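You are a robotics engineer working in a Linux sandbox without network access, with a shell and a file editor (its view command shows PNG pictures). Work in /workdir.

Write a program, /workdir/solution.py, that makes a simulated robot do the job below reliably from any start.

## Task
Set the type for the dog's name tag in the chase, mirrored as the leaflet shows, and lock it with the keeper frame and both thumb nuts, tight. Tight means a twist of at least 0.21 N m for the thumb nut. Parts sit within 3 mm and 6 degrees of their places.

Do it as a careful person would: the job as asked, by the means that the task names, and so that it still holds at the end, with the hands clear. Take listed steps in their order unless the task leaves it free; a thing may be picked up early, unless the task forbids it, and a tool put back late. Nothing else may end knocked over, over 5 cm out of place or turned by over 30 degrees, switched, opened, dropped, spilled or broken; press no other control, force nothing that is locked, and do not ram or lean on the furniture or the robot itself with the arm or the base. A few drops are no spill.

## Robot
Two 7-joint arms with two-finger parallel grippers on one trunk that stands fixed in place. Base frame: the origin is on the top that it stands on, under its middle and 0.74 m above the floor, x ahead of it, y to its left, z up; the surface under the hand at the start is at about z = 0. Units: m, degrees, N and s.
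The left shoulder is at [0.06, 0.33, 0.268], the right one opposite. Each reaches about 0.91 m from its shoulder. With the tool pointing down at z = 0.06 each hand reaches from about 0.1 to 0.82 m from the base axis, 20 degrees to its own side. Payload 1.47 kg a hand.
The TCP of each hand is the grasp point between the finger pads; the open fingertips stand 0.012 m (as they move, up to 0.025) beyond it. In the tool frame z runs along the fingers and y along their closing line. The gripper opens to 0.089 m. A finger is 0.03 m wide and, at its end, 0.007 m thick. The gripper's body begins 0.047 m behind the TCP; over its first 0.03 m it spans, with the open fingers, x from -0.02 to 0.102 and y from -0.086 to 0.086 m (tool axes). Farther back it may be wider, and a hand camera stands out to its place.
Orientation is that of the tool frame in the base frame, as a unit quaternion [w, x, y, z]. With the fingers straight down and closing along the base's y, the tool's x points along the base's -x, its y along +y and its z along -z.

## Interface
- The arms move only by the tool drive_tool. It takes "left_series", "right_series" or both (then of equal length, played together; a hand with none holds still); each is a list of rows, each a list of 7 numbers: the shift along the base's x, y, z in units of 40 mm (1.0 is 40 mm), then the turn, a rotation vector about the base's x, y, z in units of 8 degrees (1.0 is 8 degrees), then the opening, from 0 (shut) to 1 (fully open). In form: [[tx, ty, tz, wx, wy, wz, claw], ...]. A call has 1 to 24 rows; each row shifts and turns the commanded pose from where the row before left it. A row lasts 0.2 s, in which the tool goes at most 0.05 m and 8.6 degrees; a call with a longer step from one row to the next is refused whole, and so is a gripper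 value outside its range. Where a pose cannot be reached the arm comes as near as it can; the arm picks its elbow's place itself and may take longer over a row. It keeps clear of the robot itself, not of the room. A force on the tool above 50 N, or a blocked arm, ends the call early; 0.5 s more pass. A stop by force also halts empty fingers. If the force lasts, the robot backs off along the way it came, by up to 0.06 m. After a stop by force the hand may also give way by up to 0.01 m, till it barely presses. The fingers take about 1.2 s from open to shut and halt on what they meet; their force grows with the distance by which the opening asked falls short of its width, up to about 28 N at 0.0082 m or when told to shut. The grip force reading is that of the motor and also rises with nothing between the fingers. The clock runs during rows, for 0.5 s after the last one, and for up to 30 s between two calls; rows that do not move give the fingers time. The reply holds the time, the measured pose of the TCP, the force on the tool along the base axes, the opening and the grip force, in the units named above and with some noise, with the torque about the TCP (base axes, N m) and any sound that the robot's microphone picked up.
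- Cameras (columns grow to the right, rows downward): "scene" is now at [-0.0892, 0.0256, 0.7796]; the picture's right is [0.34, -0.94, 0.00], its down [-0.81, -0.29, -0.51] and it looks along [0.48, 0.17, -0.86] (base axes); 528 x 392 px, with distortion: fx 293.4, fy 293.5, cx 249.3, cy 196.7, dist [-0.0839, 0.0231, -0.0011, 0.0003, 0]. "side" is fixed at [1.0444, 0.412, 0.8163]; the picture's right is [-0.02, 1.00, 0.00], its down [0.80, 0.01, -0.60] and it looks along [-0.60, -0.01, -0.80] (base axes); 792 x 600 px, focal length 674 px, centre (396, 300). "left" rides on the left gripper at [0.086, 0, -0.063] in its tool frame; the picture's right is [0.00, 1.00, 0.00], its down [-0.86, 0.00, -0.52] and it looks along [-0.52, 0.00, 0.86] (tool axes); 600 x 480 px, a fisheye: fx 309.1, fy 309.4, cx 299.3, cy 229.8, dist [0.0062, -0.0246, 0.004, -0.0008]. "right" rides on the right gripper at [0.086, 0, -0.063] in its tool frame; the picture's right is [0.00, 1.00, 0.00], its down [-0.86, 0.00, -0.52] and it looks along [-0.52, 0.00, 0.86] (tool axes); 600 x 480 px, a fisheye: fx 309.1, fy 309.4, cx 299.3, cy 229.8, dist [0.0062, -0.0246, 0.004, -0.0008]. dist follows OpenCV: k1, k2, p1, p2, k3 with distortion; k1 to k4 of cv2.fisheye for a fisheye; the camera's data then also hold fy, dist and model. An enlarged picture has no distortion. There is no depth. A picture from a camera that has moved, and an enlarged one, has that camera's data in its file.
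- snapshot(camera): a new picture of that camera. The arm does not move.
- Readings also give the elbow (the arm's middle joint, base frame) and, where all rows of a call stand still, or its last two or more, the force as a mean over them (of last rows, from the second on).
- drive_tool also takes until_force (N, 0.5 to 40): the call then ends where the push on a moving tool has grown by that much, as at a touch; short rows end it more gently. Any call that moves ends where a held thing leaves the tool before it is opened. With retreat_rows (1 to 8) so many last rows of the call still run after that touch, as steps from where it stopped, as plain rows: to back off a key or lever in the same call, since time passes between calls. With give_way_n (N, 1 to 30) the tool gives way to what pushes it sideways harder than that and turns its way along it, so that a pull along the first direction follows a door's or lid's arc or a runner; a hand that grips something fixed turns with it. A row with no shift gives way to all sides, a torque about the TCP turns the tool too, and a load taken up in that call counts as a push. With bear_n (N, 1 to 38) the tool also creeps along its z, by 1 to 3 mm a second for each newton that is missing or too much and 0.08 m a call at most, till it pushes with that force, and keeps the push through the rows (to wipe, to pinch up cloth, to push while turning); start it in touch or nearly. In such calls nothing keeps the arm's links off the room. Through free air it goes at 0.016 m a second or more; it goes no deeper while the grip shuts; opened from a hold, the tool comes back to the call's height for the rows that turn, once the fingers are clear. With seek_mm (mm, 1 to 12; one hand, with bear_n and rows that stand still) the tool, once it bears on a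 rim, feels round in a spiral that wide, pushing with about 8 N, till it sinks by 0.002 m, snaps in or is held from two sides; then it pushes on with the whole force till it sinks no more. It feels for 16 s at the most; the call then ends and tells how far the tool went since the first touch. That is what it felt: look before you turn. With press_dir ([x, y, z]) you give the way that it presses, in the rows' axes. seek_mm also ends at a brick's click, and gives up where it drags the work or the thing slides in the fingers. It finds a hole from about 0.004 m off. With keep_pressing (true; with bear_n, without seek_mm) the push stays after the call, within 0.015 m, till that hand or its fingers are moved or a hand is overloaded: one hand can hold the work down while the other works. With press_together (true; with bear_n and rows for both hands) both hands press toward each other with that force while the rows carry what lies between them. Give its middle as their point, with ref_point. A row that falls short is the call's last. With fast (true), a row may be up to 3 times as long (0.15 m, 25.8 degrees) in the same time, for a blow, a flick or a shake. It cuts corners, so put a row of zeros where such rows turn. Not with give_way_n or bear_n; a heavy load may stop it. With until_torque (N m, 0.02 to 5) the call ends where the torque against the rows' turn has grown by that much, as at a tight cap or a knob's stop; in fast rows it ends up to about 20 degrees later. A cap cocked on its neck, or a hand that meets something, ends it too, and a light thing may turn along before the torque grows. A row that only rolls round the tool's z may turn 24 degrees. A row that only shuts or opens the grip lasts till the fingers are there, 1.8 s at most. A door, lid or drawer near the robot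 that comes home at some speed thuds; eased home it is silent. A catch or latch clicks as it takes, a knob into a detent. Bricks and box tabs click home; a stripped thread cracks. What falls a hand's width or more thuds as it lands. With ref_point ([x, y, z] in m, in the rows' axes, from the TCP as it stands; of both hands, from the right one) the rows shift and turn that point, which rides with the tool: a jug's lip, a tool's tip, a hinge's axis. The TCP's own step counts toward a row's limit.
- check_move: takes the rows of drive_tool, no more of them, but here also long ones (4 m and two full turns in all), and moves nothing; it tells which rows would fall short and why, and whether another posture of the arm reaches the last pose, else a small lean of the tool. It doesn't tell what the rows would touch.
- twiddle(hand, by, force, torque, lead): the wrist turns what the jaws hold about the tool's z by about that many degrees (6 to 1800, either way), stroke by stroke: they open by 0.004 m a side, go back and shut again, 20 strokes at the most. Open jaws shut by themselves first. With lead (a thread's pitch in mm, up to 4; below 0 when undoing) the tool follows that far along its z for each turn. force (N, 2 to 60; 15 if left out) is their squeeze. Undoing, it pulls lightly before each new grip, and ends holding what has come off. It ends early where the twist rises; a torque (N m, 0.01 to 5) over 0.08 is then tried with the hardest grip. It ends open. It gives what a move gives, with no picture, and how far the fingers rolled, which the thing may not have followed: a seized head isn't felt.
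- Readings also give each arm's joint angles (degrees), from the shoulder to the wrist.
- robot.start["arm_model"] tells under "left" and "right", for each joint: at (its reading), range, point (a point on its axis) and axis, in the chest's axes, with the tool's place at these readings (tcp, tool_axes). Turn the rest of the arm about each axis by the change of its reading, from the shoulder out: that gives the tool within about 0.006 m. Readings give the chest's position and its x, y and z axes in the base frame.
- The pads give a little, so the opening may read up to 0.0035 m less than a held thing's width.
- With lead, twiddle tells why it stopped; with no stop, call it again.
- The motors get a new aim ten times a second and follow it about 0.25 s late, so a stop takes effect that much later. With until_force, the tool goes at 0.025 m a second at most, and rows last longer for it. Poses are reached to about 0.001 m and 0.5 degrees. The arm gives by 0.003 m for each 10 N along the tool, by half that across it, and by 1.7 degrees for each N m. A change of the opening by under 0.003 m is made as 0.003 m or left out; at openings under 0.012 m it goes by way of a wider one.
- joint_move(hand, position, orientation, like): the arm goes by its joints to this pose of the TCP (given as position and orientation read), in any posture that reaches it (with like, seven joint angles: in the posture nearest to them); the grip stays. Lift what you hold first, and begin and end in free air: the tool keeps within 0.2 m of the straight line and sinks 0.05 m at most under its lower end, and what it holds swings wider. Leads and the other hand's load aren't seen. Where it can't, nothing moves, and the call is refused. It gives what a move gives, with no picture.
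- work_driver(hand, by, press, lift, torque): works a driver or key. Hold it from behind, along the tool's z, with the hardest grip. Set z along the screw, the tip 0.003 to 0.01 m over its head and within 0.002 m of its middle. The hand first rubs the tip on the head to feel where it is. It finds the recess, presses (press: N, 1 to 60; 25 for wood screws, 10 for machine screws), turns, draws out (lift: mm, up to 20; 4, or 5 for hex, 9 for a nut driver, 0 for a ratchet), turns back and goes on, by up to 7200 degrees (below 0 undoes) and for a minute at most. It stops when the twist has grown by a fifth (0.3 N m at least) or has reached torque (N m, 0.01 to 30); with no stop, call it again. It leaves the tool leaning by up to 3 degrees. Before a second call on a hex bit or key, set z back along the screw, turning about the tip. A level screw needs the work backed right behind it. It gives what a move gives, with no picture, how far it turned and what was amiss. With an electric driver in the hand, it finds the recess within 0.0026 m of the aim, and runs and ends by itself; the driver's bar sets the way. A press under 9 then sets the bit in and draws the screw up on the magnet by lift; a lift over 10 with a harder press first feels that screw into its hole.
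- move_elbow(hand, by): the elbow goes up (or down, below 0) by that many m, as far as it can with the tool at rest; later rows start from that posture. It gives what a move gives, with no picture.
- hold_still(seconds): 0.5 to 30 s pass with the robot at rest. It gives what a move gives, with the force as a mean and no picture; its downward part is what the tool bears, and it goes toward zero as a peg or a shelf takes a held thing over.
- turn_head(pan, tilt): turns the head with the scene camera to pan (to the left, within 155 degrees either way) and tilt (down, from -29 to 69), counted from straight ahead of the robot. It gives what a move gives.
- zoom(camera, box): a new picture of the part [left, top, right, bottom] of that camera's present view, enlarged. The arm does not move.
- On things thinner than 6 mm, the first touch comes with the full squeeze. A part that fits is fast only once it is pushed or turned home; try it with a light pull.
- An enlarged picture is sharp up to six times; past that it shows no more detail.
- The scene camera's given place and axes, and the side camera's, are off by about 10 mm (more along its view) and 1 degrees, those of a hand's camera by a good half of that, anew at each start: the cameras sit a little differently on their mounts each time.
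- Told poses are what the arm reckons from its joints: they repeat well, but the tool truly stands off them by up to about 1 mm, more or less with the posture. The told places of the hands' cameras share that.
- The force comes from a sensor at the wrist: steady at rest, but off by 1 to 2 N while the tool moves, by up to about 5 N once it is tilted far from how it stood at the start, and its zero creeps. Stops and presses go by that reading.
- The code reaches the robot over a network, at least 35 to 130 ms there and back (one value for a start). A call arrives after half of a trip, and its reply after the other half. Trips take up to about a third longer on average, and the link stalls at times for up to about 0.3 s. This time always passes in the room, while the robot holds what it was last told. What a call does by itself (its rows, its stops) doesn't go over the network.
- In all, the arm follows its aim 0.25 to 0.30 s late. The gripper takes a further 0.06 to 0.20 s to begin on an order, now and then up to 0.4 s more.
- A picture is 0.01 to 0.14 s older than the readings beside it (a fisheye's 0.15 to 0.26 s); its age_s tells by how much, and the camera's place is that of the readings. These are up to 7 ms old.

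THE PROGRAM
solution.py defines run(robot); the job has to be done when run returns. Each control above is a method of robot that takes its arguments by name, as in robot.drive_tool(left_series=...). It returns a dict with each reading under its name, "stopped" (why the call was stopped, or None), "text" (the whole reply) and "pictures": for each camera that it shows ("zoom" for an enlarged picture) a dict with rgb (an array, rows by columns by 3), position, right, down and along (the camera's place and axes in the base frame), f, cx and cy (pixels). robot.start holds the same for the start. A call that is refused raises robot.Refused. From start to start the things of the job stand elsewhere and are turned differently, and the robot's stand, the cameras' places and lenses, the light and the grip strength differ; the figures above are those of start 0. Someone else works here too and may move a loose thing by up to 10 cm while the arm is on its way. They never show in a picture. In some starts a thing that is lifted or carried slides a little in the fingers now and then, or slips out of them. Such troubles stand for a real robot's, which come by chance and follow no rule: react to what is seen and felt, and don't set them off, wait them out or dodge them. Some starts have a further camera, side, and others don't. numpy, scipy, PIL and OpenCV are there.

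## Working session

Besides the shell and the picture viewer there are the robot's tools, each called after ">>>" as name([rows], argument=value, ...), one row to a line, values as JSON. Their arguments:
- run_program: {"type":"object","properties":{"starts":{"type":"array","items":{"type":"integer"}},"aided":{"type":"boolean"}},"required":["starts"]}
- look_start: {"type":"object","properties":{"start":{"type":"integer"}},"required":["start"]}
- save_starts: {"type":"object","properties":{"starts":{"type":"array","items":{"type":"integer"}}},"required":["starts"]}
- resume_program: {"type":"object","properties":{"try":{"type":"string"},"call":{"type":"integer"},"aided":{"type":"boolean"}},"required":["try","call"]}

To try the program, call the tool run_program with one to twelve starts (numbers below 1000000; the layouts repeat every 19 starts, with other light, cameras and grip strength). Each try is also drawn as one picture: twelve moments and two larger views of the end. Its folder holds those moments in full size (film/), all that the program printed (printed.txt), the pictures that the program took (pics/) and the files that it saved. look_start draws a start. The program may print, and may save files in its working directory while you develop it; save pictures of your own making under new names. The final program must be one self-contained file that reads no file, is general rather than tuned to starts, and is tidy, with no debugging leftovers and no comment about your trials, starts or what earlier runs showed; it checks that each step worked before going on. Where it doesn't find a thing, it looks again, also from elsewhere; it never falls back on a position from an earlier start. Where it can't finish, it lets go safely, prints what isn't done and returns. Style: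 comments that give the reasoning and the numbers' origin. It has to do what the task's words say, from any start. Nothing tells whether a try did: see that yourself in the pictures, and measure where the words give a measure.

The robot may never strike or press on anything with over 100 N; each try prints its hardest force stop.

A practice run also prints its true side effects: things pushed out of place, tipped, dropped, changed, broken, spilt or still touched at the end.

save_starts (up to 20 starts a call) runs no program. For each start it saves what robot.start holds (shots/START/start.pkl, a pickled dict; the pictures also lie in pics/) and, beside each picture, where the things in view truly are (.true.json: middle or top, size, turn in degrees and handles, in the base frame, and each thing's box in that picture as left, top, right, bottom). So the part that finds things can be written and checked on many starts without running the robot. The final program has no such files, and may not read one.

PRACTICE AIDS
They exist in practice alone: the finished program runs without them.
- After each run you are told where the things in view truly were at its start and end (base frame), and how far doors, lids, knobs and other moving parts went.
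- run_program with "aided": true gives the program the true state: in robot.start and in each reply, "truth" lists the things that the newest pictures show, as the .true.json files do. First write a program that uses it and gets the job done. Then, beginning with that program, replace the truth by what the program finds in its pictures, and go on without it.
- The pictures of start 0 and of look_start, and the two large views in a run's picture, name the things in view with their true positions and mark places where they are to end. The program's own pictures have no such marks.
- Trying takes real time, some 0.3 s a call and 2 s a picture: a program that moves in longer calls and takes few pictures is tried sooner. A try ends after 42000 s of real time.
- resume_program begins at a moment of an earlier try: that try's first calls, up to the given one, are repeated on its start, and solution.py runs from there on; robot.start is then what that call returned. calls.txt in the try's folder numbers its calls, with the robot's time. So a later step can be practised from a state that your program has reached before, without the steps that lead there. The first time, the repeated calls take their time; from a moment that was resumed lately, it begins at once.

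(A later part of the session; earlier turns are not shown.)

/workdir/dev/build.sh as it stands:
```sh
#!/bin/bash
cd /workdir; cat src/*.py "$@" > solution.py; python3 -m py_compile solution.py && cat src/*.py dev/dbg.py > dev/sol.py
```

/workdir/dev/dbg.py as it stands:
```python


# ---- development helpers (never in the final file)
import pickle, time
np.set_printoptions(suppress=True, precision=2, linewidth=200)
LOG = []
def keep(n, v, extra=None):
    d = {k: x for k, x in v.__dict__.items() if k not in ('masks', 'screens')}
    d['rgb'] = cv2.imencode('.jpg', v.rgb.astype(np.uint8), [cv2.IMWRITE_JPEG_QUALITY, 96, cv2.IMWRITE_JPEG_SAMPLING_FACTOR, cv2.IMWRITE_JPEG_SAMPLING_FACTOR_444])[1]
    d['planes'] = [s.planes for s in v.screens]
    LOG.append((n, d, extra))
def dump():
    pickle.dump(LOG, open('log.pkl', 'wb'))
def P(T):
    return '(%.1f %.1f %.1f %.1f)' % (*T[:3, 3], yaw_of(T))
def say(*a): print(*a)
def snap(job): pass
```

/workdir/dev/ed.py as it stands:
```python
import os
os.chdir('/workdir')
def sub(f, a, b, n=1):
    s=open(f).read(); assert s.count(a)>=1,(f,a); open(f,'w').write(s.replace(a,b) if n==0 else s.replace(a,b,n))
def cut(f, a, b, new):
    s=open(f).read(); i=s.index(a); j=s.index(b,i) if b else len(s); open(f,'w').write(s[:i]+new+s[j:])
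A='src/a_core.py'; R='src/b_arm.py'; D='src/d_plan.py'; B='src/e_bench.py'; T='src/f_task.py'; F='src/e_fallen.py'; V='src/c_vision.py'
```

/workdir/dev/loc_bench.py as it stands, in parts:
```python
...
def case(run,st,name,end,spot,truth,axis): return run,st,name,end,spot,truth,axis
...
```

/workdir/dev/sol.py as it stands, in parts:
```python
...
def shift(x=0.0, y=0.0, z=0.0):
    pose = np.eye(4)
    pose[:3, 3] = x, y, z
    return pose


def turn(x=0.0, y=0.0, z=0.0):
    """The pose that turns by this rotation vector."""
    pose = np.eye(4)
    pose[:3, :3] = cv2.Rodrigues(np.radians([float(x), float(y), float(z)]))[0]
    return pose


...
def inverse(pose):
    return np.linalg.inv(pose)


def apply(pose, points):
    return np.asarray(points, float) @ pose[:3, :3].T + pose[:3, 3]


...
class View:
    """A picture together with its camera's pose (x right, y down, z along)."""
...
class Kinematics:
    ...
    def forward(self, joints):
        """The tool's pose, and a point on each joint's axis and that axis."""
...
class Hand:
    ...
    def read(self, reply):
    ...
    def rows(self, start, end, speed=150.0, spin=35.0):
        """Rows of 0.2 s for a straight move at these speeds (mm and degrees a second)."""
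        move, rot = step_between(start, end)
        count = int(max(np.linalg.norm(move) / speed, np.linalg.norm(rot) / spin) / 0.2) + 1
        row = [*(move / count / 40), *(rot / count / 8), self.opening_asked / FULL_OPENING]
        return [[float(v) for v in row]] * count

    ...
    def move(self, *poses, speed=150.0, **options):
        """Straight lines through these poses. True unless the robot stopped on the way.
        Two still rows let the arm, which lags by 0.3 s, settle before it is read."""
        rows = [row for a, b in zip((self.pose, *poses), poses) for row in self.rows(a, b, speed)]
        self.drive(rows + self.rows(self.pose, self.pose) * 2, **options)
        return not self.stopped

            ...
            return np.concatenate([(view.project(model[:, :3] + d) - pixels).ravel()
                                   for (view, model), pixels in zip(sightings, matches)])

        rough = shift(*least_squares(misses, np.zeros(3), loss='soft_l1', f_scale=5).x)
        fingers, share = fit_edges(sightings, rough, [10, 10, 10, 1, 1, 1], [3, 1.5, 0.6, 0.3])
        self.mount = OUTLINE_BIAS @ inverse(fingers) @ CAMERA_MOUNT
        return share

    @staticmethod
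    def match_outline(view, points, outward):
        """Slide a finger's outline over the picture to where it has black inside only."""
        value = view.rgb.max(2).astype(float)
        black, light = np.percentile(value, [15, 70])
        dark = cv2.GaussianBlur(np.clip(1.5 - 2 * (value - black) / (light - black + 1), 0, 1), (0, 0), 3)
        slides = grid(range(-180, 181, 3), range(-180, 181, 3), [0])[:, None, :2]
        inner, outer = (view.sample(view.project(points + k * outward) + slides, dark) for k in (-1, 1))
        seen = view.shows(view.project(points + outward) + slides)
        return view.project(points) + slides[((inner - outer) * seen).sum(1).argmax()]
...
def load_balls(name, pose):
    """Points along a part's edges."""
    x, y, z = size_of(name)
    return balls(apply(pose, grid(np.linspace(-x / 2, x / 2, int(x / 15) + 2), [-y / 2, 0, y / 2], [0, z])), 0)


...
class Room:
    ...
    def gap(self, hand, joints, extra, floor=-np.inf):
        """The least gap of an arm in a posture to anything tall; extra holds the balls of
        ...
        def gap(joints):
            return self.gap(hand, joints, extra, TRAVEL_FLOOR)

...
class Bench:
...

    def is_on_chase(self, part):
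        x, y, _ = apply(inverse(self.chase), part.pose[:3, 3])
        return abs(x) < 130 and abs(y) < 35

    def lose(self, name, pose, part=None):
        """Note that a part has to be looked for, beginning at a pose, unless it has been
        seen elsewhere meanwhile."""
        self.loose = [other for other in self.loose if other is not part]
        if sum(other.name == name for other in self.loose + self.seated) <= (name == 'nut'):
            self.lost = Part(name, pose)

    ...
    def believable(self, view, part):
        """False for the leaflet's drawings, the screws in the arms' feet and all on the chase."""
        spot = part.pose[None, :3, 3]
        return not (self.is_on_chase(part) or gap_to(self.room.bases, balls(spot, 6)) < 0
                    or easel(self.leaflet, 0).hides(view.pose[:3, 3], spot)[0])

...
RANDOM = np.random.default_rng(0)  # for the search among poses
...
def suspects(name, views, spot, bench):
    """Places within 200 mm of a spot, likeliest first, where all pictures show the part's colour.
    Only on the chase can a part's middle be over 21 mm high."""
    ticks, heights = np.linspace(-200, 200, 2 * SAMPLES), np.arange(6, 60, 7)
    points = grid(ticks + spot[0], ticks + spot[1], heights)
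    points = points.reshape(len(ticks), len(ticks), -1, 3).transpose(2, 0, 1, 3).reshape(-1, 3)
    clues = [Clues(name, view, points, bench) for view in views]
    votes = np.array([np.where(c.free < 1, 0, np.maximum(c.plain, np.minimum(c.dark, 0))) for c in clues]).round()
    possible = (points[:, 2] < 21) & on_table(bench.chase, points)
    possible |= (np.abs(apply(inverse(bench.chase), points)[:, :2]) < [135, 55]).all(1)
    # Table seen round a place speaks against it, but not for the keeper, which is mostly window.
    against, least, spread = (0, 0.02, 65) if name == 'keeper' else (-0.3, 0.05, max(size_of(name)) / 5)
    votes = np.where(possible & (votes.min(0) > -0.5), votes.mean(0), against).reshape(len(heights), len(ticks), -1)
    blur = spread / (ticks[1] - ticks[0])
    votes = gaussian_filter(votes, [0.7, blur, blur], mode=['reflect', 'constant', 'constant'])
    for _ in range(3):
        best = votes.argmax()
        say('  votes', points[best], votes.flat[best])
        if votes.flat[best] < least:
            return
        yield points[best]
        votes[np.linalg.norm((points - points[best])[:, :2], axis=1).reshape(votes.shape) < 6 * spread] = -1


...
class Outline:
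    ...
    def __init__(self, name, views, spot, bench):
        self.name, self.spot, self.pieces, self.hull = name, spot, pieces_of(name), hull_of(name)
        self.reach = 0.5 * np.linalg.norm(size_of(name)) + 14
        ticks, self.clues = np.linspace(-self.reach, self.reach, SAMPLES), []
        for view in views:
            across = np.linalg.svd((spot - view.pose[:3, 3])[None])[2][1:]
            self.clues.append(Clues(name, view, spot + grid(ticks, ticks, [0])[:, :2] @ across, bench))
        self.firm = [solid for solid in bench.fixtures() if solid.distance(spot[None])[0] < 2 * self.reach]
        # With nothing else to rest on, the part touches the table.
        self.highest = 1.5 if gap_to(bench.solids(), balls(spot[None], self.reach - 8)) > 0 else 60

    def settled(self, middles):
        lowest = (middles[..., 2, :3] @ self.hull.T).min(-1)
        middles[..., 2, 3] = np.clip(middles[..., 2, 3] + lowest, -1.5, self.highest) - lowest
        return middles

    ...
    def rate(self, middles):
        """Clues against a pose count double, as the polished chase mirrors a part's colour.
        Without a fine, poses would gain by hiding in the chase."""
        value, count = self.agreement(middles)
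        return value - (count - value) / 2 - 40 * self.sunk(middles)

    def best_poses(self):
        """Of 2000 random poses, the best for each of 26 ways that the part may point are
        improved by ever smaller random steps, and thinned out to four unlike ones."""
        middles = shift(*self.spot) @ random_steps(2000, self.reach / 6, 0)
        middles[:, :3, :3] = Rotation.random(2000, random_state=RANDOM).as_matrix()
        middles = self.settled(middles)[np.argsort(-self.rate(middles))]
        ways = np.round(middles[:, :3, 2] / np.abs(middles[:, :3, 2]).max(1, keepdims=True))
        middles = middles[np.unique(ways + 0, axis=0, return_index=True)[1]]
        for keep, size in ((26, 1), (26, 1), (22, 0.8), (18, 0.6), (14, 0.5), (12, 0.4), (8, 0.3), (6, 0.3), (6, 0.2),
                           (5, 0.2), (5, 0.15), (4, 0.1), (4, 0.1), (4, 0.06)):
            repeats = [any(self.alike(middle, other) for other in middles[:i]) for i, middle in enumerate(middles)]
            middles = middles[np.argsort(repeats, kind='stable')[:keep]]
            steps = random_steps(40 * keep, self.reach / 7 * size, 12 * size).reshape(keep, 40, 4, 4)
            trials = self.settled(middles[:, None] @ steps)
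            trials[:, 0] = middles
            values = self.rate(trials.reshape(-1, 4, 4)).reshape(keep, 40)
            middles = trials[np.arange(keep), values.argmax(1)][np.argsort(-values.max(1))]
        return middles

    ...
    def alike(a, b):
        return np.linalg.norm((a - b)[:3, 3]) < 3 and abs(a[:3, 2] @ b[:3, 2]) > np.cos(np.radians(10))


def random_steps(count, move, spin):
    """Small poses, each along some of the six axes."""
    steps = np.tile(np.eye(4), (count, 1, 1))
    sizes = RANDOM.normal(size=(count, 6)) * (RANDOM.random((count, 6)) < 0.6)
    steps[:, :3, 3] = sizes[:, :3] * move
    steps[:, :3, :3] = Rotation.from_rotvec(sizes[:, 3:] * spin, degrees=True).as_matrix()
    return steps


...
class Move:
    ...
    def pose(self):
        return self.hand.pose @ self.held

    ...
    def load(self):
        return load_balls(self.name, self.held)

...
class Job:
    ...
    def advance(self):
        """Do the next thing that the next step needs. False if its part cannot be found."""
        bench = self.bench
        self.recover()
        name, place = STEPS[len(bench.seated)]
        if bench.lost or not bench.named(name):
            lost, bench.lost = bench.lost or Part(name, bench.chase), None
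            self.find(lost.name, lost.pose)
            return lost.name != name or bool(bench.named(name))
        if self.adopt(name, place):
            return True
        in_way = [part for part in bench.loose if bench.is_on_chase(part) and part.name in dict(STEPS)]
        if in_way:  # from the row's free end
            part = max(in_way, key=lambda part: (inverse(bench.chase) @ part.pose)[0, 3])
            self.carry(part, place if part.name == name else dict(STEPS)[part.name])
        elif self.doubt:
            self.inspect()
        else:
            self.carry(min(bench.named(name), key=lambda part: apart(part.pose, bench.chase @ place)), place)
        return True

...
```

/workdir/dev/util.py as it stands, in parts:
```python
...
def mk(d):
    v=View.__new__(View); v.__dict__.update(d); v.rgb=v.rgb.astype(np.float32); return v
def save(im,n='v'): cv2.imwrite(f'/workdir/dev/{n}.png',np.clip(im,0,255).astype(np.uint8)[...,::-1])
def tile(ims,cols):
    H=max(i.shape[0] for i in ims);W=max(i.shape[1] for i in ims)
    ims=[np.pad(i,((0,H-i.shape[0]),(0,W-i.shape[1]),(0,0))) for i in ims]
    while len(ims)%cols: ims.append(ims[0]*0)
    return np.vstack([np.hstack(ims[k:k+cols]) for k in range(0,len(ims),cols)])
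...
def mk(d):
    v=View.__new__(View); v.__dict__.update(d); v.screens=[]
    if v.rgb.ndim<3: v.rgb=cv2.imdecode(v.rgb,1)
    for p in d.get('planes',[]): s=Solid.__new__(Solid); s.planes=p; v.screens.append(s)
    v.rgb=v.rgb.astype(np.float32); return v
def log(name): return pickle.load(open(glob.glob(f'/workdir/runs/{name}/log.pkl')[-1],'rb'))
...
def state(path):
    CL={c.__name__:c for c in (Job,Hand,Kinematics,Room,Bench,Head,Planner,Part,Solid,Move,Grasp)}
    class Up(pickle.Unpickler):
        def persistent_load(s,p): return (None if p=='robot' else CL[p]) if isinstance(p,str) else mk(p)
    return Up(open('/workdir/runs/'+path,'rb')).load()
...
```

```bash
cd /workdir; grep -n "keeper" runs/047_start72/say.txt | head -5 | cut -c1-200; awk '/keeper (left|right)/{k=1} k' runs/047_start72/say.txt | grep -v "ways" | cut -c1-210 | head -90
```

```text
2:[106 51s L1] (510.7 -58.7 0.0 -48.6) [('keeper', '(532.1 -267.0 12.0 115.6)', 1.0), ('nut', '(282.7 -303.3 0.0 0.0)', 0.99), ('nut', '(746.7 -269.3 0.0 0.0)', 0.99), ('bone', '(154.7 151.4 0.0 24.0)
261:[709 1144s L197] keeper right [ 0.    0.   24.59  0.   -0.   -1.   50.  ] 26 True (320.4 -203.2 22.4 -44.8) [0. 0. 1.]
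[709 1144s L197] keeper right [ 0.    0.   24.59  0.   -0.   -1.   50.  ] 26 True (320.4 -203.2 22.4 -44.8) [0. 0. 1.]
[711 1151s L198]   at grasp (529.6 -267.9 11.7 115.2) (530.3 -268.1 12.7 115.3) 0.81
[714 1154s L199]   gripped 50.0 (-0.2 0.0 -0.4 -0.0) 0.81
[716 1159s L199]   STOP joint_move stopped (right hand): the held thing left the tool; the commanded pose is now the measured one
[716 1159s L199]   TROUBLE stopped (right hand): the held thing left the tool; the commanded pose is now the measured one
[716 1159s L199] ADV 7  
[717 1161s L199]   recover 0.0 (436.2 -197.8 113.1 28.7)
[727 1176s L202]   votes [ 505.49 -165.71   13.  ] 0.0983189696726295
[739 1191s L208]   suspect [ 505.49 -165.71   13.  ] [ 423.25 -189.66   55.28] [ 0.44 -0.9   0.04] [ 425.43 -188.26   54.74] [-0.44  0.9  -0.02] 149 0.44 0.25
[739 1191s L208]   suspect [ 505.49 -165.71   13.  ] [ 405.78 -227.85  118.73] [ 0.98 -0.18  0.04] [ 405.6  -228.74  120.86] [-0.98  0.18 -0.06] 11 0.05 0.2
[739 1191s L208]   suspect [ 505.49 -165.71   13.  ] [572.69 -76.56  11.85] [ 0.29 -0.18  0.94] [573.75 -76.09   6.86] [ 0.32 -0.24  0.92] 36 0.14 0.28
[739 1191s L208]   suspect [ 505.49 -165.71   13.  ] [ 583.37 -121.56   24.63] [ 0.35 -0.93 -0.03] [ 583.86 -120.8    26.38] [-0.37  0.93  0.01] -7 -0.03 0.28
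[739 1191s L208]   votes [ 236.02 -397.29    6.  ] -1.0
[748 1214s L211]   votes [ 373.   -234.81   55.  ] 0.09058603318487099
[760 1229s L217]   suspect [ 373.   -234.81   55.  ] [ 449.15 -197.71   29.2 ] [0.22 0.02 0.98] [ 446.64 -198.57   31.6 ] [0.15 0.18 0.97] 389 0.76 0.9
[760 1229s L217]   suspect [ 373.   -234.81   55.  ] [ 448.77 -197.96   33.45] [-0.    0.4   0.91] [ 446.64 -198.57   31.6 ] [0.15 0.18 0.97] 389 0.76 0.9
[760 1229s L217]   suspect [ 373.   -234.81   55.  ] [ 424.51 -211.68   24.16] [ 0.01  0.2  -0.98] [ 424.49 -211.     30.93] [-0.03  0.08  1.  ] 188 0.39 0.44
[760 1229s L217]   suspect [ 373.   -234.81   55.  ] [ 412.02 -197.27   23.85] [ 0.49 -0.87  0.  ] [ 413.33 -195.98   25.52] [ 0.49 -0.87 -0.02] 64 0.26 0.33
[760 1229s L217] ADV 7  doubt
[763 1240s L218]   set bone (0.8 0.0 0.0 -0.1) 1.0
[764 1240s L219]   set E (0.5 -0.2 0.0 0.4) 1.0
[765 1240s L220]   set L (0.4 0.2 -0.0 0.3) 1.0
[766 1240s L221]   set P (0.3 -0.4 -0.0 0.6) 1.0
[767 1240s L222]   set A (0.3 -0.2 -0.0 0.4) 1.0
[768 1240s L223]   set M (0.2 -0.1 0.0 0.6) 0.96
[769 1240s L224]   set paw (0.0 0.0 0.0 -0.0) 0.0
[772 1245s L225]   set paw (0.0 0.0 0.0 -0.0) 0.0
[775 1252s L226]   set paw (0.0 0.0 0.0 -0.0) 0.0
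[775 1252s L226] ADV 6  
[784 1267s L229]   votes [ 511.95 -243.24    6.  ] 0.039374543938728884
[1068 1397s L232]   votes [ 346.32 -246.32    6.  ] 0.0027377610055391304
[1073 1405s L233]   REFUSED joint_move it found no way there; nothing moved {'position': [0.18, -0.24, 0.2], 'orientation': [0.0, 0.0, 1.0, 0.0], 'like': [36.809, -76.356, 0.0, 169.475, -0.001, 86.878, -143.175
[1075 1408s L233]   REFUSED joint_move it found no way there; nothing moved {'position': [0.18, -0.24, 0.2], 'orientation': [0.0, 0.0, 1.0, 0.0], 'like': [36.809, -76.356, 0.0, 169.475, -0.001, 86.878, -143.175
[1077 1409s L233]   REFUSED joint_move it found no way there; nothing moved {'position': [0.18, -0.24, 0.2], 'orientation': [0.0, 0.0, 1.0, 0.0], 'like': [36.809, -76.356, 0.0, 169.475, -0.001, 86.878, -143.175
[1084 1418s L235]   votes [ 354.74 -250.53   27.  ] 0.1015212489971766
[1096 1433s L241]   on its foot 0.65 False
[1096 1433s L241]   suspect [ 354.74 -250.53   27.  ] [ 334.9  -211.89   32.07] [ 0.49 -0.13  0.86] [ 332.92 -204.54   30.76] [ 0.53 -0.51  0.67] 11 -0.4 0.53
[1096 1433s L241]   suspect [ 354.74 -250.53   27.  ] [ 333.66 -220.8    32.97] [-0.71  0.7   0.02] [ 333.66 -220.8    32.97] [-0.71  0.7   0.02] 12 0.06 0.0
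[1096 1433s L241]   suspect [ 354.74 -250.53   27.  ] [ 336.38 -222.75   31.34] [ 0.71 -0.71 -0.04] [ 336.38 -222.75   31.34] [ 0.71 -0.71 -0.04] 11 0.05 0.0
[1096 1433s L241]   suspect [ 354.74 -250.53   27.  ] [ 336.86 -222.72   29.76] [0.05 0.01 1.  ] [ 336.86 -222.72   29.76] [0.05 0.01 1.  ] 9 0.04 0.0
[1096 1433s L241]   votes [ 329.47 -212.63    6.  ] -4.1685475870081895e-07
[1105 1461s L244]   votes [ 300. -200.    6.] -7.696387353297525e-11
[1114 1478s L247]   votes [ 312.63 -200.      6.  ] -8.241209000869358e-08
[1123 1497s L250]   votes [ 552.63 -347.37   13.  ] 0.2918687168394035
[1135 1513s L256]   on its foot 0.65 False
[1135 1513s L256]   suspect [ 552.63 -347.37   13.  ] [ 568.47 -338.93   10.59] [0.99 0.13 0.01] [ 570.45 -337.33   11.22] [0.97 0.2  0.16] 78 0.08 0.25
[1135 1513s L256]   suspect [ 552.63 -347.37   13.  ] [ 568.32 -337.72   11.92] [-0.93 -0.36 -0.07] [ 570.1  -334.57   10.79] [-0.91 -0.41 -0.11] 16 -0.08 0.3
[1135 1513s L256]   suspect [ 552.63 -347.37   13.  ] [ 566.65 -339.12   10.29] [ 1.   -0.05 -0.01] [ 568.26 -337.93    8.97] [-0.98  0.06 -0.17] 80 0.08 0.2
[1135 1513s L256]   suspect [ 552.63 -347.37   13.  ] [ 564.06 -340.31   12.62] [-0.9  -0.43 -0.02] [ 563.95 -341.98   16.28] [-0.89 -0.46  0.04] -84 -0.14 0.29
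[1135 1513s L256]   votes [ 535.79 -301.05   13.  ] 0.0959132744239358
[1147 1546s L262]   on its foot 0.65 False
[1147 1546s L262]   suspect [ 535.79 -301.05   13.  ] [ 523.93 -247.99   18.17] [-0.12 -0.05 -0.99] [ 522.79 -248.49   23.07] [-0.2   0.18 -0.96] 76 -0.01 0.19
[1147 1546s L262]   suspect [ 535.79 -301.05   13.  ] [ 520.62 -243.21   22.5 ] [-0.53  0.77  0.36] [ 517.96 -245.75   28.6 ] [ 0.56 -0.64 -0.53] 60 0.26 0.23
[1147 1546s L262]   suspect [ 535.79 -301.05   13.  ] [ 517.54 -247.15   11.07] [-0.88  0.48 -0.05] [ 518.67 -244.53   11.99] [ 0.88 -0.39  0.27] 28 -0.04 0.16
[1147 1546s L262]   suspect [ 535.79 -301.05   13.  ] [ 520.29 -244.27   34.36] [ 0.56 -0.69 -0.46] [ 522.19 -247.35   32.18] [-0.43  0.89  0.15] 62 0.29 0.25
[1147 1546s L262]   votes [ 620.   -305.26    6.  ] -2.7153495641472447e-05
[1156 1581s L265]   votes [ 342.11 -280.     55.  ] 0.13029176500580417
[1168 1598s L271]   on its foot 0.65 False
[1168 1598s L271]   suspect [ 342.11 -280.     55.  ] [ 337.29 -208.68   51.43] [ 0.51  0.82 -0.27] [ 337.01 -206.15   56.16] [-0.54 -0.84 -0.09] 0 0.0 0.42
[1168 1598s L271]   suspect [ 342.11 -280.     55.  ] [ 260.36 -279.6    57.9 ] [ 0.95  0.26 -0.16] [ 260.36 -279.6    57.9 ] [ 0.95  0.26 -0.16] 0 0.0 0.0
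[1168 1598s L271]   suspect [ 342.11 -280.     55.  ] [ 338.56 -210.97   38.51] [ 0.61 -0.13 -0.78] [ 338.56 -210.97   38.51] [ 0.61 -0.13 -0.78] 0 0.0 0.0
[1168 1598s L271]   suspect [ 342.11 -280.     55.  ] [ 342.57 -219.73   37.59] [-0.19 -0.52  0.83] [ 340.27 -222.14   34.89] [-0.05 -0.42  0.91] -6 -0.18 0.24
[1168 1598s L271]   votes [ 380.   -305.26   13.  ] -5.87995109457414e-06
[1178 1632s L274]   votes [ 506.32 -200.     13.  ] 0.07296327589230019
[1191 1652s L280]   on its foot 0.65 False
[1191 1652s L280]   suspect [ 506.32 -200.     13.  ] [ 510.61 -258.66   36.42] [-0.34  0.67 -0.66] [ 510.67 -259.1    33.64] [-0.2   0.83 -0.52] -2 -0.01 0.23
[1191 1652s L280]   suspect [ 506.32 -200.     13.  ] [ 488.39 -214.79   17.54] [-0.06 -0.04  1.  ] [ 488.39 -214.79   17.54] [-0.06 -0.04  1.  ] 0 0.0 0.0
[1191 1652s L280]   suspect [ 506.32 -200.     13.  ] [ 485.85 -214.99   11.16] [0.93 0.37 0.09] [ 487.13 -211.51   -0.3 ] [-0.93 -0.25 -0.27] -45 -0.48 0.38
[1191 1652s L280]   suspect [ 506.32 -200.     13.  ] [ 490.36 -213.44   10.61] [0.99 0.15 0.06] [ 490.43 -208.51   12.13] [-0.99 -0.09 -0.11] -162 -0.78 0.28
[1191 1652s L280]   votes [535.79 -40.     6.  ] -1.0849785192346948e-05
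[1202 1685s L283]   votes [  55.79 -330.53    6.  ] -1.7557387031972607e-05
[1215 1709s L286]   votes [ 140.   -153.68    6.  ] -1.0849785192346947e-05
[1226 1731s L289]   votes [ 573.68 -343.16   13.  ] 0.3300150622286963
[1238 1747s L295]   on its foot 0.65 False
[1238 1747s L295]   suspect [ 573.68 -343.16   13.  ] [ 568.2  -337.96   10.76] [ 0.96  0.27 -0.01] [ 570.34 -334.74   11.09] [-0.89 -0.4  -0.2 ] -15 -0.14 0.29
[1238 1747s L295]   suspect [ 573.68 -343.16   13.  ] [ 569.66 -337.02   11.16] [0.95 0.3  0.01] [ 570.61 -334.13   10.75] [-0.89 -0.36 -0.3 ] -16 -0.03 0.26
[1238 1747s L295]   suspect [ 573.68 -343.16   13.  ] [ 572.83 -336.86   17.01] [ 0.84  0.43 -0.33] [ 574.26 -334.09   16.  ] [ 0.88  0.43 -0.2 ] -98 -0.42 0.31
[1238 1747s L295]   suspect [ 573.68 -343.16   13.  ] [ 568.38 -339.22   18.88] [-0.86 -0.22 -0.46] [ 569.77 -336.9    19.83] [-0.8  -0.23 -0.55] -38 -0.23 0.27
[1238 1747s L295]   votes [ 860.   -305.26    6.  ] -5.683290115108012e-05
[1251 1791s L298]   votes [228.42 254.74   6.  ] 0.22909398414576482
[1265 1812s L304]   on its foot 0.65 False
[1265 1812s L304]   suspect [228.42 254.74   6.  ] [279.25 208.3   20.8 ] [ 0.1   0.16 -0.98] [279.25 208.3   20.8 ] [ 0.1   0.16 -0.98] 0 0.0 0.0
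[1265 1812s L304]   suspect [228.42 254.74   6.  ] [271.14 214.64  21.31] [0.38 0.22 0.9 ] [269.8  217.75  32.58] [-0.31 -0.2  -0.93] -31 -0.15 0.37
[1265 1812s L304]   suspect [228.42 254.74   6.  ] [237.41 244.18  14.39] [ 0.67 -0.71 -0.21] [235.44 243.12  12.53] [-0.64  0.72  0.28] -282 -0.28 0.24
[1265 1812s L304]   suspect [228.42 254.74   6.  ] [236.42 246.36  12.51] [-0.87  0.49 -0.07] [235.36 245.03  12.54] [ 0.84 -0.55  0.03] -278 -0.25 0.2
[1265 1812s L304]   votes [270.53 216.84   6.  ] 0.09858965624179727
[1279 1850s L310]   on its foot 0.65 False
[1279 1850s L310]   suspect [270.53 216.84   6.  ] [223.28 257.38  23.27] [-0.38  0.69  0.62] [221.13 254.8   23.9 ] [ 0.38 -0.55 -0.74] 26 0.13 0.45
[1279 1850s L310]   suspect [270.53 216.84   6.  ] [221.38 255.65  20.86] [ 0.16  0.06 -0.99] [222.96 257.25  20.15] [-0.12 -0.06  0.99] 38 0.19 0.27
[1279 1850s L310]   suspect [270.53 216.84   6.  ] [221.17 256.67  17.75] [ 0.89  0.35 -0.29] [222.71 261.11  16.46] [-0.95  0.06  0.3 ] 20 0.1 0.23
```

```bash
cd /workdir; ls runs/047_start72/film; python3 - <<'E'
from PIL import Image
import glob
f=sorted(glob.glob('/workdir/runs/047_start72/film/*'))
print([ (x.split('/')[-1],Image.open(x).size) for x in f if x.endswith('png')][-4:])
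E
```

```text
00_0s.png
01_1323s.png
02_1833s.png
03_2184s.png
04_2321s.png
05_2983s.png
06_2994s.png
07_3001s.png
08_3012s.png
09_3024s.png
10_3354s.png
11_3820s.png
[('08_3012s.png', (640, 400)), ('09_3024s.png', (640, 400)), ('10_3354s.png', (640, 400)), ('11_3820s.png', (640, 400))]
```

```bash
cd /workdir/dev; python3 -c "
from util import *
L=log('047_start72')
save(tile([cv2.resize(mk(L[i][1]).rgb,(450,360)) for i in (199,200,201,211,213,215,223,224,225)],3))
"
```

```text
(no output)
```

View /workdir/dev/v.png

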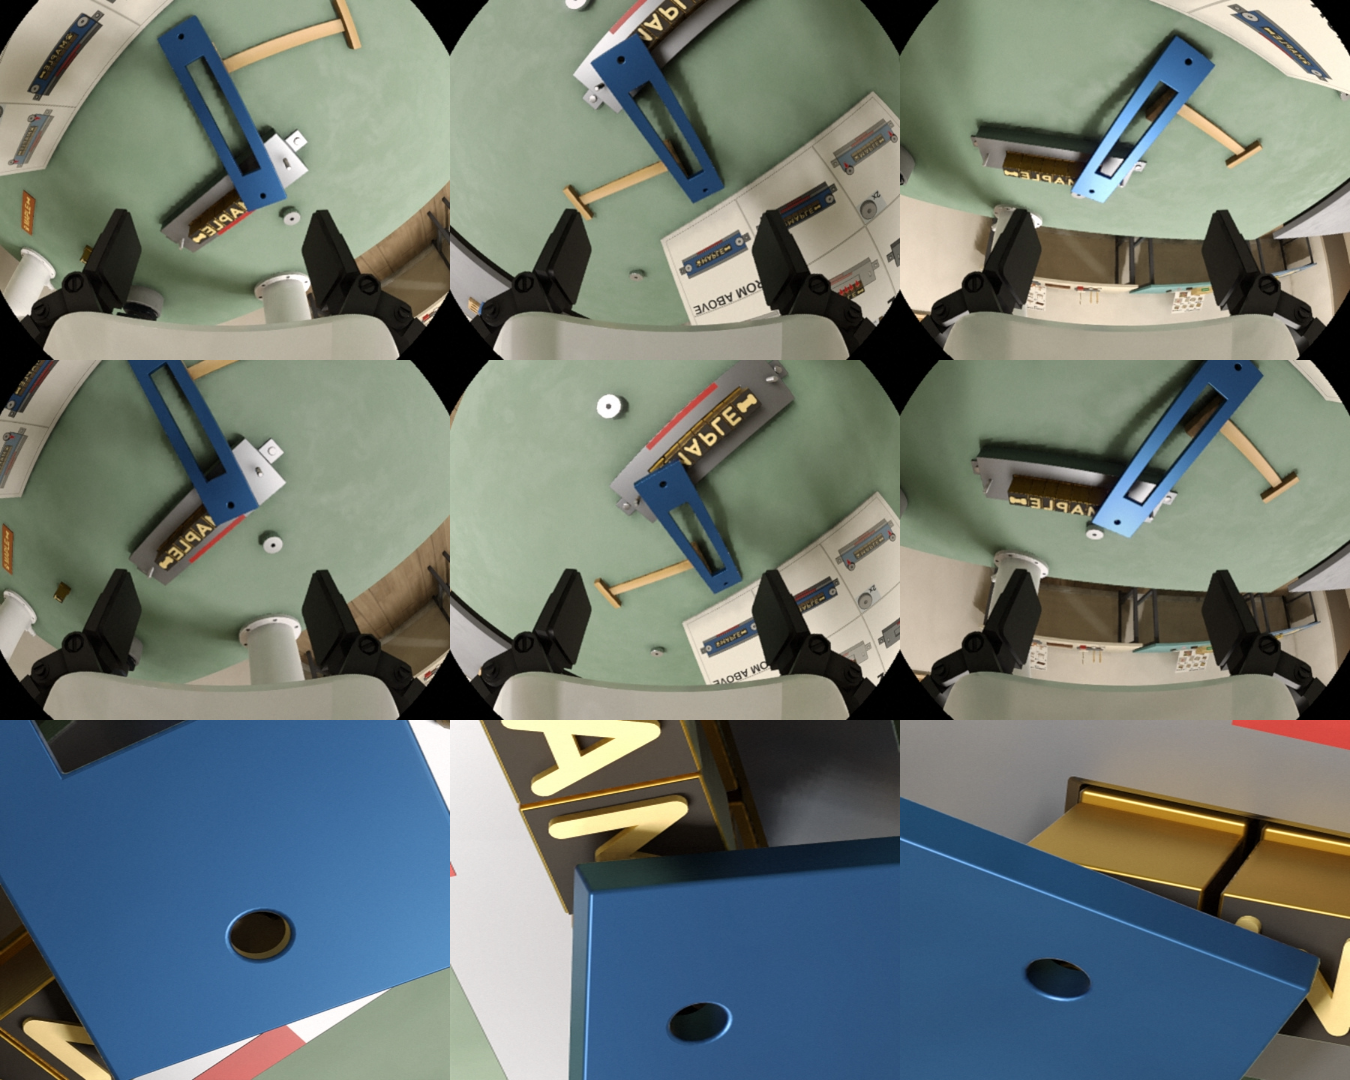

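```bash
cd /workdir/dev && python3 - <<'E'
from ed import *
cut(B,"    def is_on_chase(","    def lose(",'''    def over_chase(self, points):
        return (np.abs(apply(inverse(self.chase), points)[..., :2]) < [130, 35]).all(-1)

    def is_in_way(self, part):
        """Whether a fallen part lies on the chase or the type, if only with one end."""
        return not part.is_standing and self.over_chase(load_balls(part.name, part.pose)[:, :3]).any()

''')
sub(B,"return not (self.is_on_chase(part) or","return not (self.over_chase(spot)[0] or")
sub(T,"if bench.is_on_chase(part) and part.name","if bench.is_in_way(part) and part.name")
sub(F,"""    Only on the chase can a part's middle be over 21 mm high.\"\"\"""","""    Only on or against the chase can a part's middle be over 21 mm high.\"\"\"""")
sub(F,"""    possible |= (np.abs(apply(inverse(bench.chase), points)[:, :2]) < [135, 55]).all(1)
""","""    overhang = 100 * (name == 'keeper')
    possible |= (np.abs(apply(inverse(bench.chase), points)[:, :2]) < [135 + overhang, 55 + overhang]).all(1)
""")
cut(F,"    def best_poses(self):","            repeats = ",'''    def best_poses(self):
        """Of 2400 random poses, half of them nearly upright, the best for each of 26 ways that
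        the part may point and the best of the rest are improved by ever smaller random steps,
        and thinned out to four unlike ones."""
        middles = shift(*self.spot) @ random_steps(2400, self.reach / 5, 0)
        middles[:1200, :3, :3] = Rotation.random(1200, random_state=RANDOM).as_matrix()
        middles[1200:] = middles[1200:] @ [turn(z=0.3 * i) for i in range(1200)] @ random_steps(1200, 0, 15)
        middles = self.settled(middles)[np.argsort(-self.rate(middles))]
        ways = np.round(middles[:, :3, self.axis] / np.abs(middles[:, :3, self.axis]).max(1, keepdims=True))
        firsts = np.unique(ways + 0, axis=0, return_index=True)[1]
        middles = np.vstack([middles[firsts], np.delete(middles, firsts, 0)[:10]])
        for keep, size in ((36, 1), (30, 1), (22, 0.8), (18, 0.6), (14, 0.5), (12, 0.4), (8, 0.3), (6, 0.3), (6, 0.2),
                           (5, 0.2), (5, 0.15), (4, 0.1), (4, 0.1), (4, 0.06)):
''')
cut(F,"    @staticmethod\n    def alike","\n\ndef random_steps",'''    def alike(self, a, b):
        return (np.linalg.norm((a - b)[:3, 3]) < self.reach / 12
                and abs(a[:3, self.axis] @ b[:3, self.axis]) > np.cos(np.radians(10)))
''')
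sub(F,"        self.reach = 0.5 *","        self.axis = 0 if name == 'keeper' else 2  # the one that the part points along\n        self.reach = 0.5 *")
s=open('dev/loc_bench.py').read()
s=s.replace("sel=[","""C+=[case('047_start72','047_start72/state_716.pkl','keeper',e,s,(446.6,-198.6,31.6),(.15,.18,.97)) for e,s in ((208,(505.5,-165.7,13)),(217,(373,-234.8,55)))]
sel=[""")
open('dev/loc_bench.py','w').write(s)
E
cd .. && grep -n "is_on_chase" src/*; dev/build.sh dev/dbg.py dev/r5.py; cd dev; export OMP_NUM_THREADS=1; (python3 loc_bench.py 28 28 28 28 29 29 29 16 17 18 19 2 2 2 21 22 > /tmp/lb1.txt 2>&1 & python3 loc_bench.py 0 1 3 4 5 6 7 9 10 23 24 > /tmp/lb2.txt 2>&1; wait; cat /tmp/lb[12].txt | grep -v "ways\|foot\|suspect" | sort -n); python3 - <<'E'
from util import *
L=log('047_start72'); b=state('047_start72/state_716.pkl').bench
print(list(suspects('keeper',[mk(L[i][1]) for i in (199,200,201)],np.array([436.2,-197.8]),b)))
E
```

```text
0 nut (array([ 0.57, -0.37,  0.6 ]), 3) 27
1 nut (array([-0.4 , -0.51,  0.29]), 0) 26
2 nut (array([-0.27, -0.57,  0.39]), 0) 25
2 nut none MISS 28
2 nut none MISS 33
3 nut (array([-0.31, -0.39,  0.43]), 2) 29
4 nut (array([-0.34, -0.04,  0.61]), 0) 28
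5 nut none MISS 29
6 nut (array([ 0.01,  0.32, -1.08]), 0) 28
7 nut (array([1.72, 0.25, 0.67]), 9) 35
9 nut (array([-0.  ,  0.03, -0.76]), 0) 32
10 nut (array([ 0.05, -0.02, -0.06]), 0) 32
16 keeper (array([ 0.02, -0.01, -0.13]), 0) 9
17 keeper (array([ 1.28, -0.62,  1.53]), 2) 9
18 keeper (array([ 1.27, -0.62,  1.53]), 2) 9
19 keeper (array([-0.05, -0.  , -0.03]), 180) 9
21 bone (array([0.04, 0.06, 0.02]), 0) 23
22 bone (array([-0.04, -0.04, -0.2 ]), 1) 23
23 bone (array([-0.2 ,  0.  ,  0.07]), 1) 21
24 bone (array([-0.03,  0.14,  0.21]), 0) 21
28 keeper (array([ 0.64,  0.05, -0.35]), 0) 9
28 keeper (array([ 0.64,  0.05, -0.36]), 0) 9
28 keeper (array([ 0.64,  0.05, -0.36]), 0) 9
28 keeper (array([ 0.64,  0.05, -0.36]), 180) 9
29 keeper (array([ 0.04,  0.03, -0.  ]), 0) 8
29 keeper (array([0.04, 0.03, 0.  ]), 0) 8
29 keeper none MISS 9
  votes [ 488.83 -174.64   20.  ] 0.0998234458738202
  votes [ 236.2 -397.8    6. ] -1.0
[array([ 488.83, -174.64,   20.  ])]
```

```bash
cd /workdir; grep -v "ways\|tracked\|suspect" runs/047_start73/say.txt | grep -B8 -A12 "REFUSED" | cut -c1-260 | head -50; echo ....; grep -v "ways\|tracked\|suspect" runs/047_start76/say.txt | grep -B8 -A8 "REFUSED" | cut -c1-260 | head -40; echo ....;  grep -v "ways\|suspect" runs/047_start74/say.txt | grep -B12 -A14 "did not get over" | cut -c1-260 | head -40
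```

```text
[145 113s L8]   at grasp (367.2 -164.5 0.0 -44.7) (367.1 -164.3 -0.4 -44.9) 1.0
[148 116s L9]   gripped 21.8 (0.5 -0.2 0.1 0.0) 0.99
[153 122s L11]   chase (249.4 -203.8 22.0 -45.0)
[156 125s L13]   chase (249.5 -203.6 22.0 -45.0)
[160 130s L15]   in False (0.2 -0.5 -0.3 -0.2) [-0.28  0.36  2.12]
[161 132s L15]   slid True (0.0 -0.1 -0.3 -0.1)
[164 135s L16]   set bone (-0.1 -0.0 0.0 0.1) 1.0
[164 135s L16] ADV 1  
[166 136s L16]   REFUSED joint_move it found no way there; nothing moved {'position': [0.004, -0.163, 0.101], 'orientation': [0.0, 0.588, 0.809, -0.0], 'like': [96.47, 14.682, 0.0, 120.982, -0.004, 44.329, -155.548]}
[168 139s L16]   REFUSED joint_move it found no way there; nothing moved {'position': [0.004, -0.163, 0.101], 'orientation': [0.0, 0.588, 0.809, -0.0], 'like': [96.47, 14.682, 0.0, 120.982, -0.004, 44.329, -155.548]}
[170 141s L16]   REFUSED joint_move it found no way there; nothing moved {'position': [0.004, -0.163, 0.101], 'orientation': [0.0, 0.588, 0.809, -0.0], 'like': [96.47, 14.682, 0.0, 120.982, -0.004, 44.329, -155.548]}
[172 141s L16]   REFUSED joint_move it found no way there; nothing moved {'position': [0.004, -0.163, 0.101], 'orientation': [0.0, 0.809, -0.588, 0.0], 'like': [96.47, 14.682, 0.0, 120.982, -0.004, 44.329, 24.452]}
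[173 141s L16]   REFUSED joint_move it found no way there; nothing moved {'position': [0.018, -0.159, 0.105], 'orientation': [-0.002, -0.364, 0.931, 0.002], 'like': [91.285, 13.441, 3.65, 121.991, -0.852, 44.664, -41.874]}
[174 141s L16]   REFUSED joint_move it found no way there; nothing moved {'position': [0.025, -0.156, 0.107], 'orientation': [-0.003, -0.088, 0.996, 0.001], 'like': [88.692, 12.82, 5.475, 122.496, -1.276, 44.832, -75.037]}
[181 148s L18] E left [-0.   -2.36 41.68  0.    0.42 -0.91 15.1 ] 12 False (366.3 -164.2 0.0 -45.0) [0. 0. 1.]
[183 154s L19]   at grasp (4.4 -173.2 0.0 107.8) (4.4 -173.1 0.2 108.0) 1.0
[186 157s L20]   gripped 15.2 (-0.1 0.1 -0.4 -0.0) 1.0
[188 160s L20]   REFUSED joint_move it found no way there; nothing moved {'position': [0.202, -0.212, 0.13], 'orientation': [0.0, 0.001, 1.0, -0.0], 'like': [75.324, 22.871, 0.0, 103.518, -0.003, 53.604, -104.8]}
[189 160s L20]   REFUSED joint_move it found no way there; nothing moved {'position': [0.104, -0.194, 0.114], 'orientation': [-0.122, -0.063, 0.99, -0.025], 'like': [78.462, 17.835, 2.15, 114.809, 18.498, 47.452, -104.8]}
[191 161s L20]   REFUSED joint_move it found no way there; nothing moved {'position': [0.104, -0.194, 0.114], 'orientation': [-0.122, -0.063, 0.99, -0.025], 'like': [78.462, 17.835, 2.15, 114.809, 18.498, 47.452, -104.8]}
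[192 161s L20] ADV 1  
[193 163s L20]   recover 15.2 (63.3 -180.6 108.5 -167.9)
[197 171s L20]   down True [ 0.02 -0.64  0.22] [ 0.4 -0.5  0. ]
[204 184s L21]   set bone (0.4 -0.4 0.0 0.1) 1.0
[204 184s L21] ADV 1  
[211 195s L23] E left [-0.   -2.36 41.68  0.    0.42 -0.91 15.1 ] 12 False (366.3 -164.2 0.0 -45.0) [0. 0. 1.]
[213 201s L24]   at grasp (4.3 -173.4 0.0 107.8) (4.4 -173.8 0.8 107.9) 1.0
[216 204s L25]   gripped 15.2 (-0.1 -0.2 0.0 -0.1) 1.0
[218 206s L25]   REFUSED joint_move it found no way there; nothing moved {'position': [0.203, -0.211, 0.13], 'orientation': [0.0, -0.009, 1.0, -0.0], 'like': [75.172, 22.871, 0.0, 103.518, -0.003, 53.604, -103.8]}
[219 206s L25]   REFUSED joint_move it found no way there; nothing moved {'position': [0.104, -0.195, 0.116], 'orientation': [-0.12, -0.07, 0.99, -0.026], 'like': [78.336, 17.735, 2.35, 114.809, 18.298, 47.202, -103.8]}
[221 208s L25]   REFUSED joint_move it found no way there; nothing moved {'position': [0.104, -0.195, 0.116], 'orientation': [-0.12, -0.07, 0.99, -0.026], 'like': [78.336, 17.735, 2.35, 114.809, 18.298, 47.202, -103.8]}
[222 208s L25] ADV 1  
[223 210s L25]   recover 15.2 (63.4 -182.0 110.5 -167.2)
[227 218s L25]   down True [-0.4  -0.43  1.04] [ 0.2 -0.6  0. ]
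[234 229s L26]   set bone (0.2 -0.0 0.0 0.1) 1.0
[234 229s L26] ADV 1  
[241 241s L28] E left [-0.   -2.36 41.68  0.    0.42 -0.91 15.1 ] 12 False (366.3 -164.2 0.0 -45.0) [0. 0. 1.]
[243 247s L29]   at grasp (4.3 -173.6 0.0 107.8) (4.4 -173.7 -0.2 108.0) 1.0
[246 250s L30]   gripped 15.2 (0.0 0.3 0.2 -0.1) 1.0
[252 266s L30]   down True [ 0.63 -0.89  0.05] [ 0.  -0.1  0.4]
[254 269s L30] ADV 1  
[260 275s L32] E left [ 9.35  0.   38.57  0.   -0.   -1.   21.7 ] 22 True (224.9 -178.3 11.7 -45.0) [0. 0. 1.]
[262 279s L33]   at grasp (366.9 -165.8 0.0 -44.6) (366.7 -165.6 -0.3 -44.5) 0.98
....
[262 271s L58] ADV 4  doubt
[265 296s L59]   set bone (-0.3 -0.2 -0.0 -0.1) 1.0
[266 296s L60]   set E (-0.3 -0.1 -0.0 0.2) 1.0
[267 296s L61]   set L (-0.5 -0.1 -0.0 0.4) 1.0
[268 296s L62]   set P (-0.4 -0.0 -0.0 1.1) 1.0
[268 296s L62] ADV 4  
[272 303s L62] A left [ -0.   -19.01  24.53   0.     0.93  -0.37  18.6 ] 40 False (440.3 167.6 0.0 134.9) [0. 0. 1.]
[274 309s L62]   gripped 18.8 18.6
[277 314s L62]   REFUSED joint_move it found no way there; nothing moved {'position': [0.454, 0.181, 0.087], 'orientation': [-0.517, -0.317, 0.766, -0.214], 'like': [-2.037, 41.468, 0.0, 98.175, 39.668, 98.891, -153.519]}
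[282 327s L62]   down True [-0.43 -0.14  0.47] [-0.6 -0.4  0.1]
[284 330s L62] ADV 4  
[291 338s L64] A left [ 7.6  -0.   38.57  0.    0.   -1.   21.7 ] 30 True (353.3 236.1 12.1 -135.1) [0. 0. 1.]
[293 342s L65]   at grasp (441.0 167.8 0.0 135.2) (440.9 167.9 0.0 135.2) 1.0
[296 346s L66]   gripped 22.1 (0.2 0.0 0.1 -0.0) 1.0
[301 352s L68]   chase (362.2 246.4 22.3 -135.1)
[304 355s L70]   chase (362.0 246.4 22.0 -135.1)
[308 360s L72]   in False (-0.4 0.7 0.1 -0.2) [-1.31  0.07  3.56]
--
[498 685s L135]   stroke (-0.3 0.3 10.0 -92.1) 0.12 True 8 [ 0.14  0.02 -0.17]
[502 695s L136]   stroke (-0.4 0.2 9.9 124.7) 0.4 False 68 [0.08 0.1  0.03]
[506 700s L137]   stroke (-0.5 0.2 9.6 64.8) 0.3 True 76 [ 0.06  0.09 -0.12]
[508 701s L138]   tight True (-0.5 0.2 9.6 64.8)
[509 703s L138] ADV 9  
[517 718s L140] nut right [ 8.23  0.   30.17 -0.26 -0.   -0.97 28.  ] 10 False (285.1 323.4 0.0 -135.1) [0. 0. 1.]
[519 730s L141]   at grasp (98.6 73.2 0.0 60.0) (98.5 72.8 -0.1 60.0) 0.98
[522 733s L142]   gripped 27.2 (0.1 -0.0 -0.2 -0.3) 1.0
[525 737s L142]   REFUSED joint_move it found no way there; nothing moved {'position': [0.269, 0.307, 0.092], 'orientation': [0.122, -0.381, 0.915, 0.048], 'like': [73.487, 38.511, 0.0, 89.443, -11.482, 39.408, -143.659]}
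[526 737s L142]   REFUSED joint_move it found no way there; nothing moved {'position': [0.226, 0.265, 0.112], 'orientation': [0.031, 0.321, 0.945, 0.059], 'like': [74.743, 30.705, 0.9, 96.472, -6.241, 46.454, -62.88]}
[528 739s L142]   REFUSED joint_move it found no way there; nothing moved {'position': [0.226, 0.265, 0.112], 'orientation': [0.031, 0.321, 0.945, 0.059], 'like': [74.743, 30.705, 0.9, 96.472, -6.241, 46.454, -62.88]}
[529 739s L142] ADV 9  
[530 742s L142]   recover 27.2 (203.9 241.8 120.9 101.0)
[535 751s L142]   down True [-0.15  0.05 -0.24] [ 0.1 -0.4 -0.3]
[537 755s L142] ADV 9  
[541 763s L144] nut right [ 8.23  0.   30.17 -0.26 -0.   -0.97 28.  ] 10 False (285.1 323.4 0.0 -135.1) [0. 0. 1.]
[543 774s L145]   at grasp (98.7 73.7 0.0 60.0) (98.5 72.9 -0.6 60.0) 1.0
[546 777s L146]   gripped 27.2 (0.2 0.1 0.8 -0.3) 1.0
[552 792s L146]   down True [ 0.03  0.32 -0.59] [ 0.5  0.2 -0.3]
....
[25 28s L1] chase (319.7 -202.9 22.3 -44.9) (477.1 -57.5 0.0 -39.0) [array([-0.16,  3.73,  3.37]), array([-4.08, -0.69,  4.12])]
[108 50s L1] (467.1 -53.5 0.0 -39.0) [('keeper', '(610.3 -401.1 12.0 123.5)', 1.0), ('nut', '(279.3 -282.0 0.0 0.0)', 0.98), ('nut', '(487.3 -284.7 0.0 0.0)', 0.98), ('bone', '(147.0 27.0 0.0 90.0)', 0.98), ('T', '(166.6 82.0 0.0 -42.0)', 0.98), ('L', '(179.0 
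[108 50s L1] ADV 0  
[121 72s L5] bone left [ 0.    0.   38.57  0.   -0.   -1.   21.7 ] 48 True (280.6 -163.9 12.3 -44.9) [0. 0. 1.]
[123 76s L6]   at grasp (150.0 25.2 0.0 -90.8) (149.8 25.5 -0.4 -90.8) 1.0
[126 79s L7]   gripped 22.1 (-0.4 -0.1 -0.3 0.1) 1.0
[130 84s L8]   tracked [ 0.    0.02  0.02 -0.   -0.    0.04] 0.99
[131 84s L9]   chase (320.0 -203.4 22.1 -45.0)
[132 87s L9]   TROUBLE the bone did not get over its place: stopped in row 4 (left hand): the force on the tool changed by as much as was asked; the commanded pose now lies on the row's line, as far along as the tool got
[132 87s L9] ADV 0  
[133 89s L9]   recover 0.0 (283.4 -168.3 72.1 -45.1)
[134 90s L9]   STOP drive_tool stopped in row 3 (left hand): the held thing left the tool; the commanded pose is now the measured one
[145 108s L12]   votes [ 285.85 -157.75   20.  ] 0.14985249712181437
[157 124s L18]   on its foot 1.0 (284.2 -168.0 12.0 -45.0)
[157 124s L18] ADV 0  doubt
[163 139s L18] bone left [ 0.    0.   40.62  0.   -0.   -1.   21.7 ] 19 False (397.4 -125.0 0.0 -44.9) [0. 0. 1.]
[165 145s L18]   gripped 22.1 21.7
[170 154s L18]   down True [-0.54  0.1  -0.22] [ 0.1 -0.1 -1.7]
[172 157s L18] ADV 0  doubt
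[172 157s L18] ADV 0  
[176 159s L20] bone left [ 0.    0.   38.57  0.   -0.   -1.   21.7 ] 13 True (280.6 -163.9 12.3 -44.9) [0. 0. 1.]
[178 163s L21]   at grasp (397.0 -125.3 0.0 -44.9) (396.8 -125.2 -0.4 -45.0) 0.99
[181 166s L22]   gripped 22.1 (-0.2 -0.0 -0.1 -0.0) 0.99
```

```bash
cd /workdir; cat > dev/probe.py <<'E'
def run(robot):
    np.set_printoptions(suppress=True,precision=2,linewidth=200)
    import json
    cfg=json.load(open('/workdir/dev/cfg.json'))
    side=cfg['side']
    class Up(pickle.Unpickler):
        def persistent_load(s,p):
            CL={c.__name__:c for c in (Job,Hand,Kinematics,Room,Bench,Head,Planner,Part,Solid,Move,Grasp)}
            if isinstance(p,str): return robot if p=='robot' else CL[p]
            v=View.__new__(View); v.__dict__.update(p); v.screens=[]; v.rgb=cv2.imdecode(v.rgb,1).astype(np.float32); return v
    j=Up(open(cfg['resume'],'rb')).load(); h=[h for h in j.hands if h.side==side][0]
    print(h.joints,P(h.pose),h.pose[:3,2])
    goal=np.array(cfg['like']); pose=h.kinematics.forward(goal)[0]; print(P(pose),pose[:3,2])
    print(robot.check_move(**{side+'_series':[h.rows(h.pose,pose,1e5,1e5)[0]]})['text'][:900])
    print(robot.check_move(**{side+'_series':h.rows(h.pose,pose)})['text'][:900])
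    for q in np.linspace(h.joints,goal,4): print(j.room.gap(h,q,j.move.load))
    print(h.move(pose,until_force=10),h.joints,P(h.pose),h.stopped)
E
echo '{"resume":"/workdir/runs/047_start73/state_192.pkl","side":"left","like":[78.462, 17.835, 2.15, 114.809, 18.498, 47.452, -104.8]}' > dev/cfg.json; dev/build.sh dev/dbg.py dev/probe.py; sed -n 164,194p runs/047_start73/calls.txt | cut -c1-100 | paste - - -
```

```text
164 135.0 s zoom	165 136.4 s joint_move	166 139.1 s joint_move
167 140.9 s joint_move	168 141.1 s check_move	169 141.5 s check_move
170 145.0 s drive_tool	171 146.6 s joint_move	172 147.7 s drive_tool
173 147.8 s snapshot	174 148.0 s zoom	175 150.5 s check_move
176 154.4 s drive_tool	177 154.5 s zoom	178 155.8 s drive_tool
179 157.4 s drive_tool	180 157.6 s zoom	181 159.6 s drive_tool
182 161.1 s joint_move	183 161.2 s check_move	184 163.1 s drive_tool
185 164.3 s drive_tool	186 165.8 s drive_tool	187 169.1 s drive_tool
188 171.3 s drive_tool	189 172.7 s drive_tool	190 174.3 s drive_tool
191 176.2 s joint_move	192 180.5 s joint_move	193 181.5 s drive_tool
194 183.6 s drive_tool		
```

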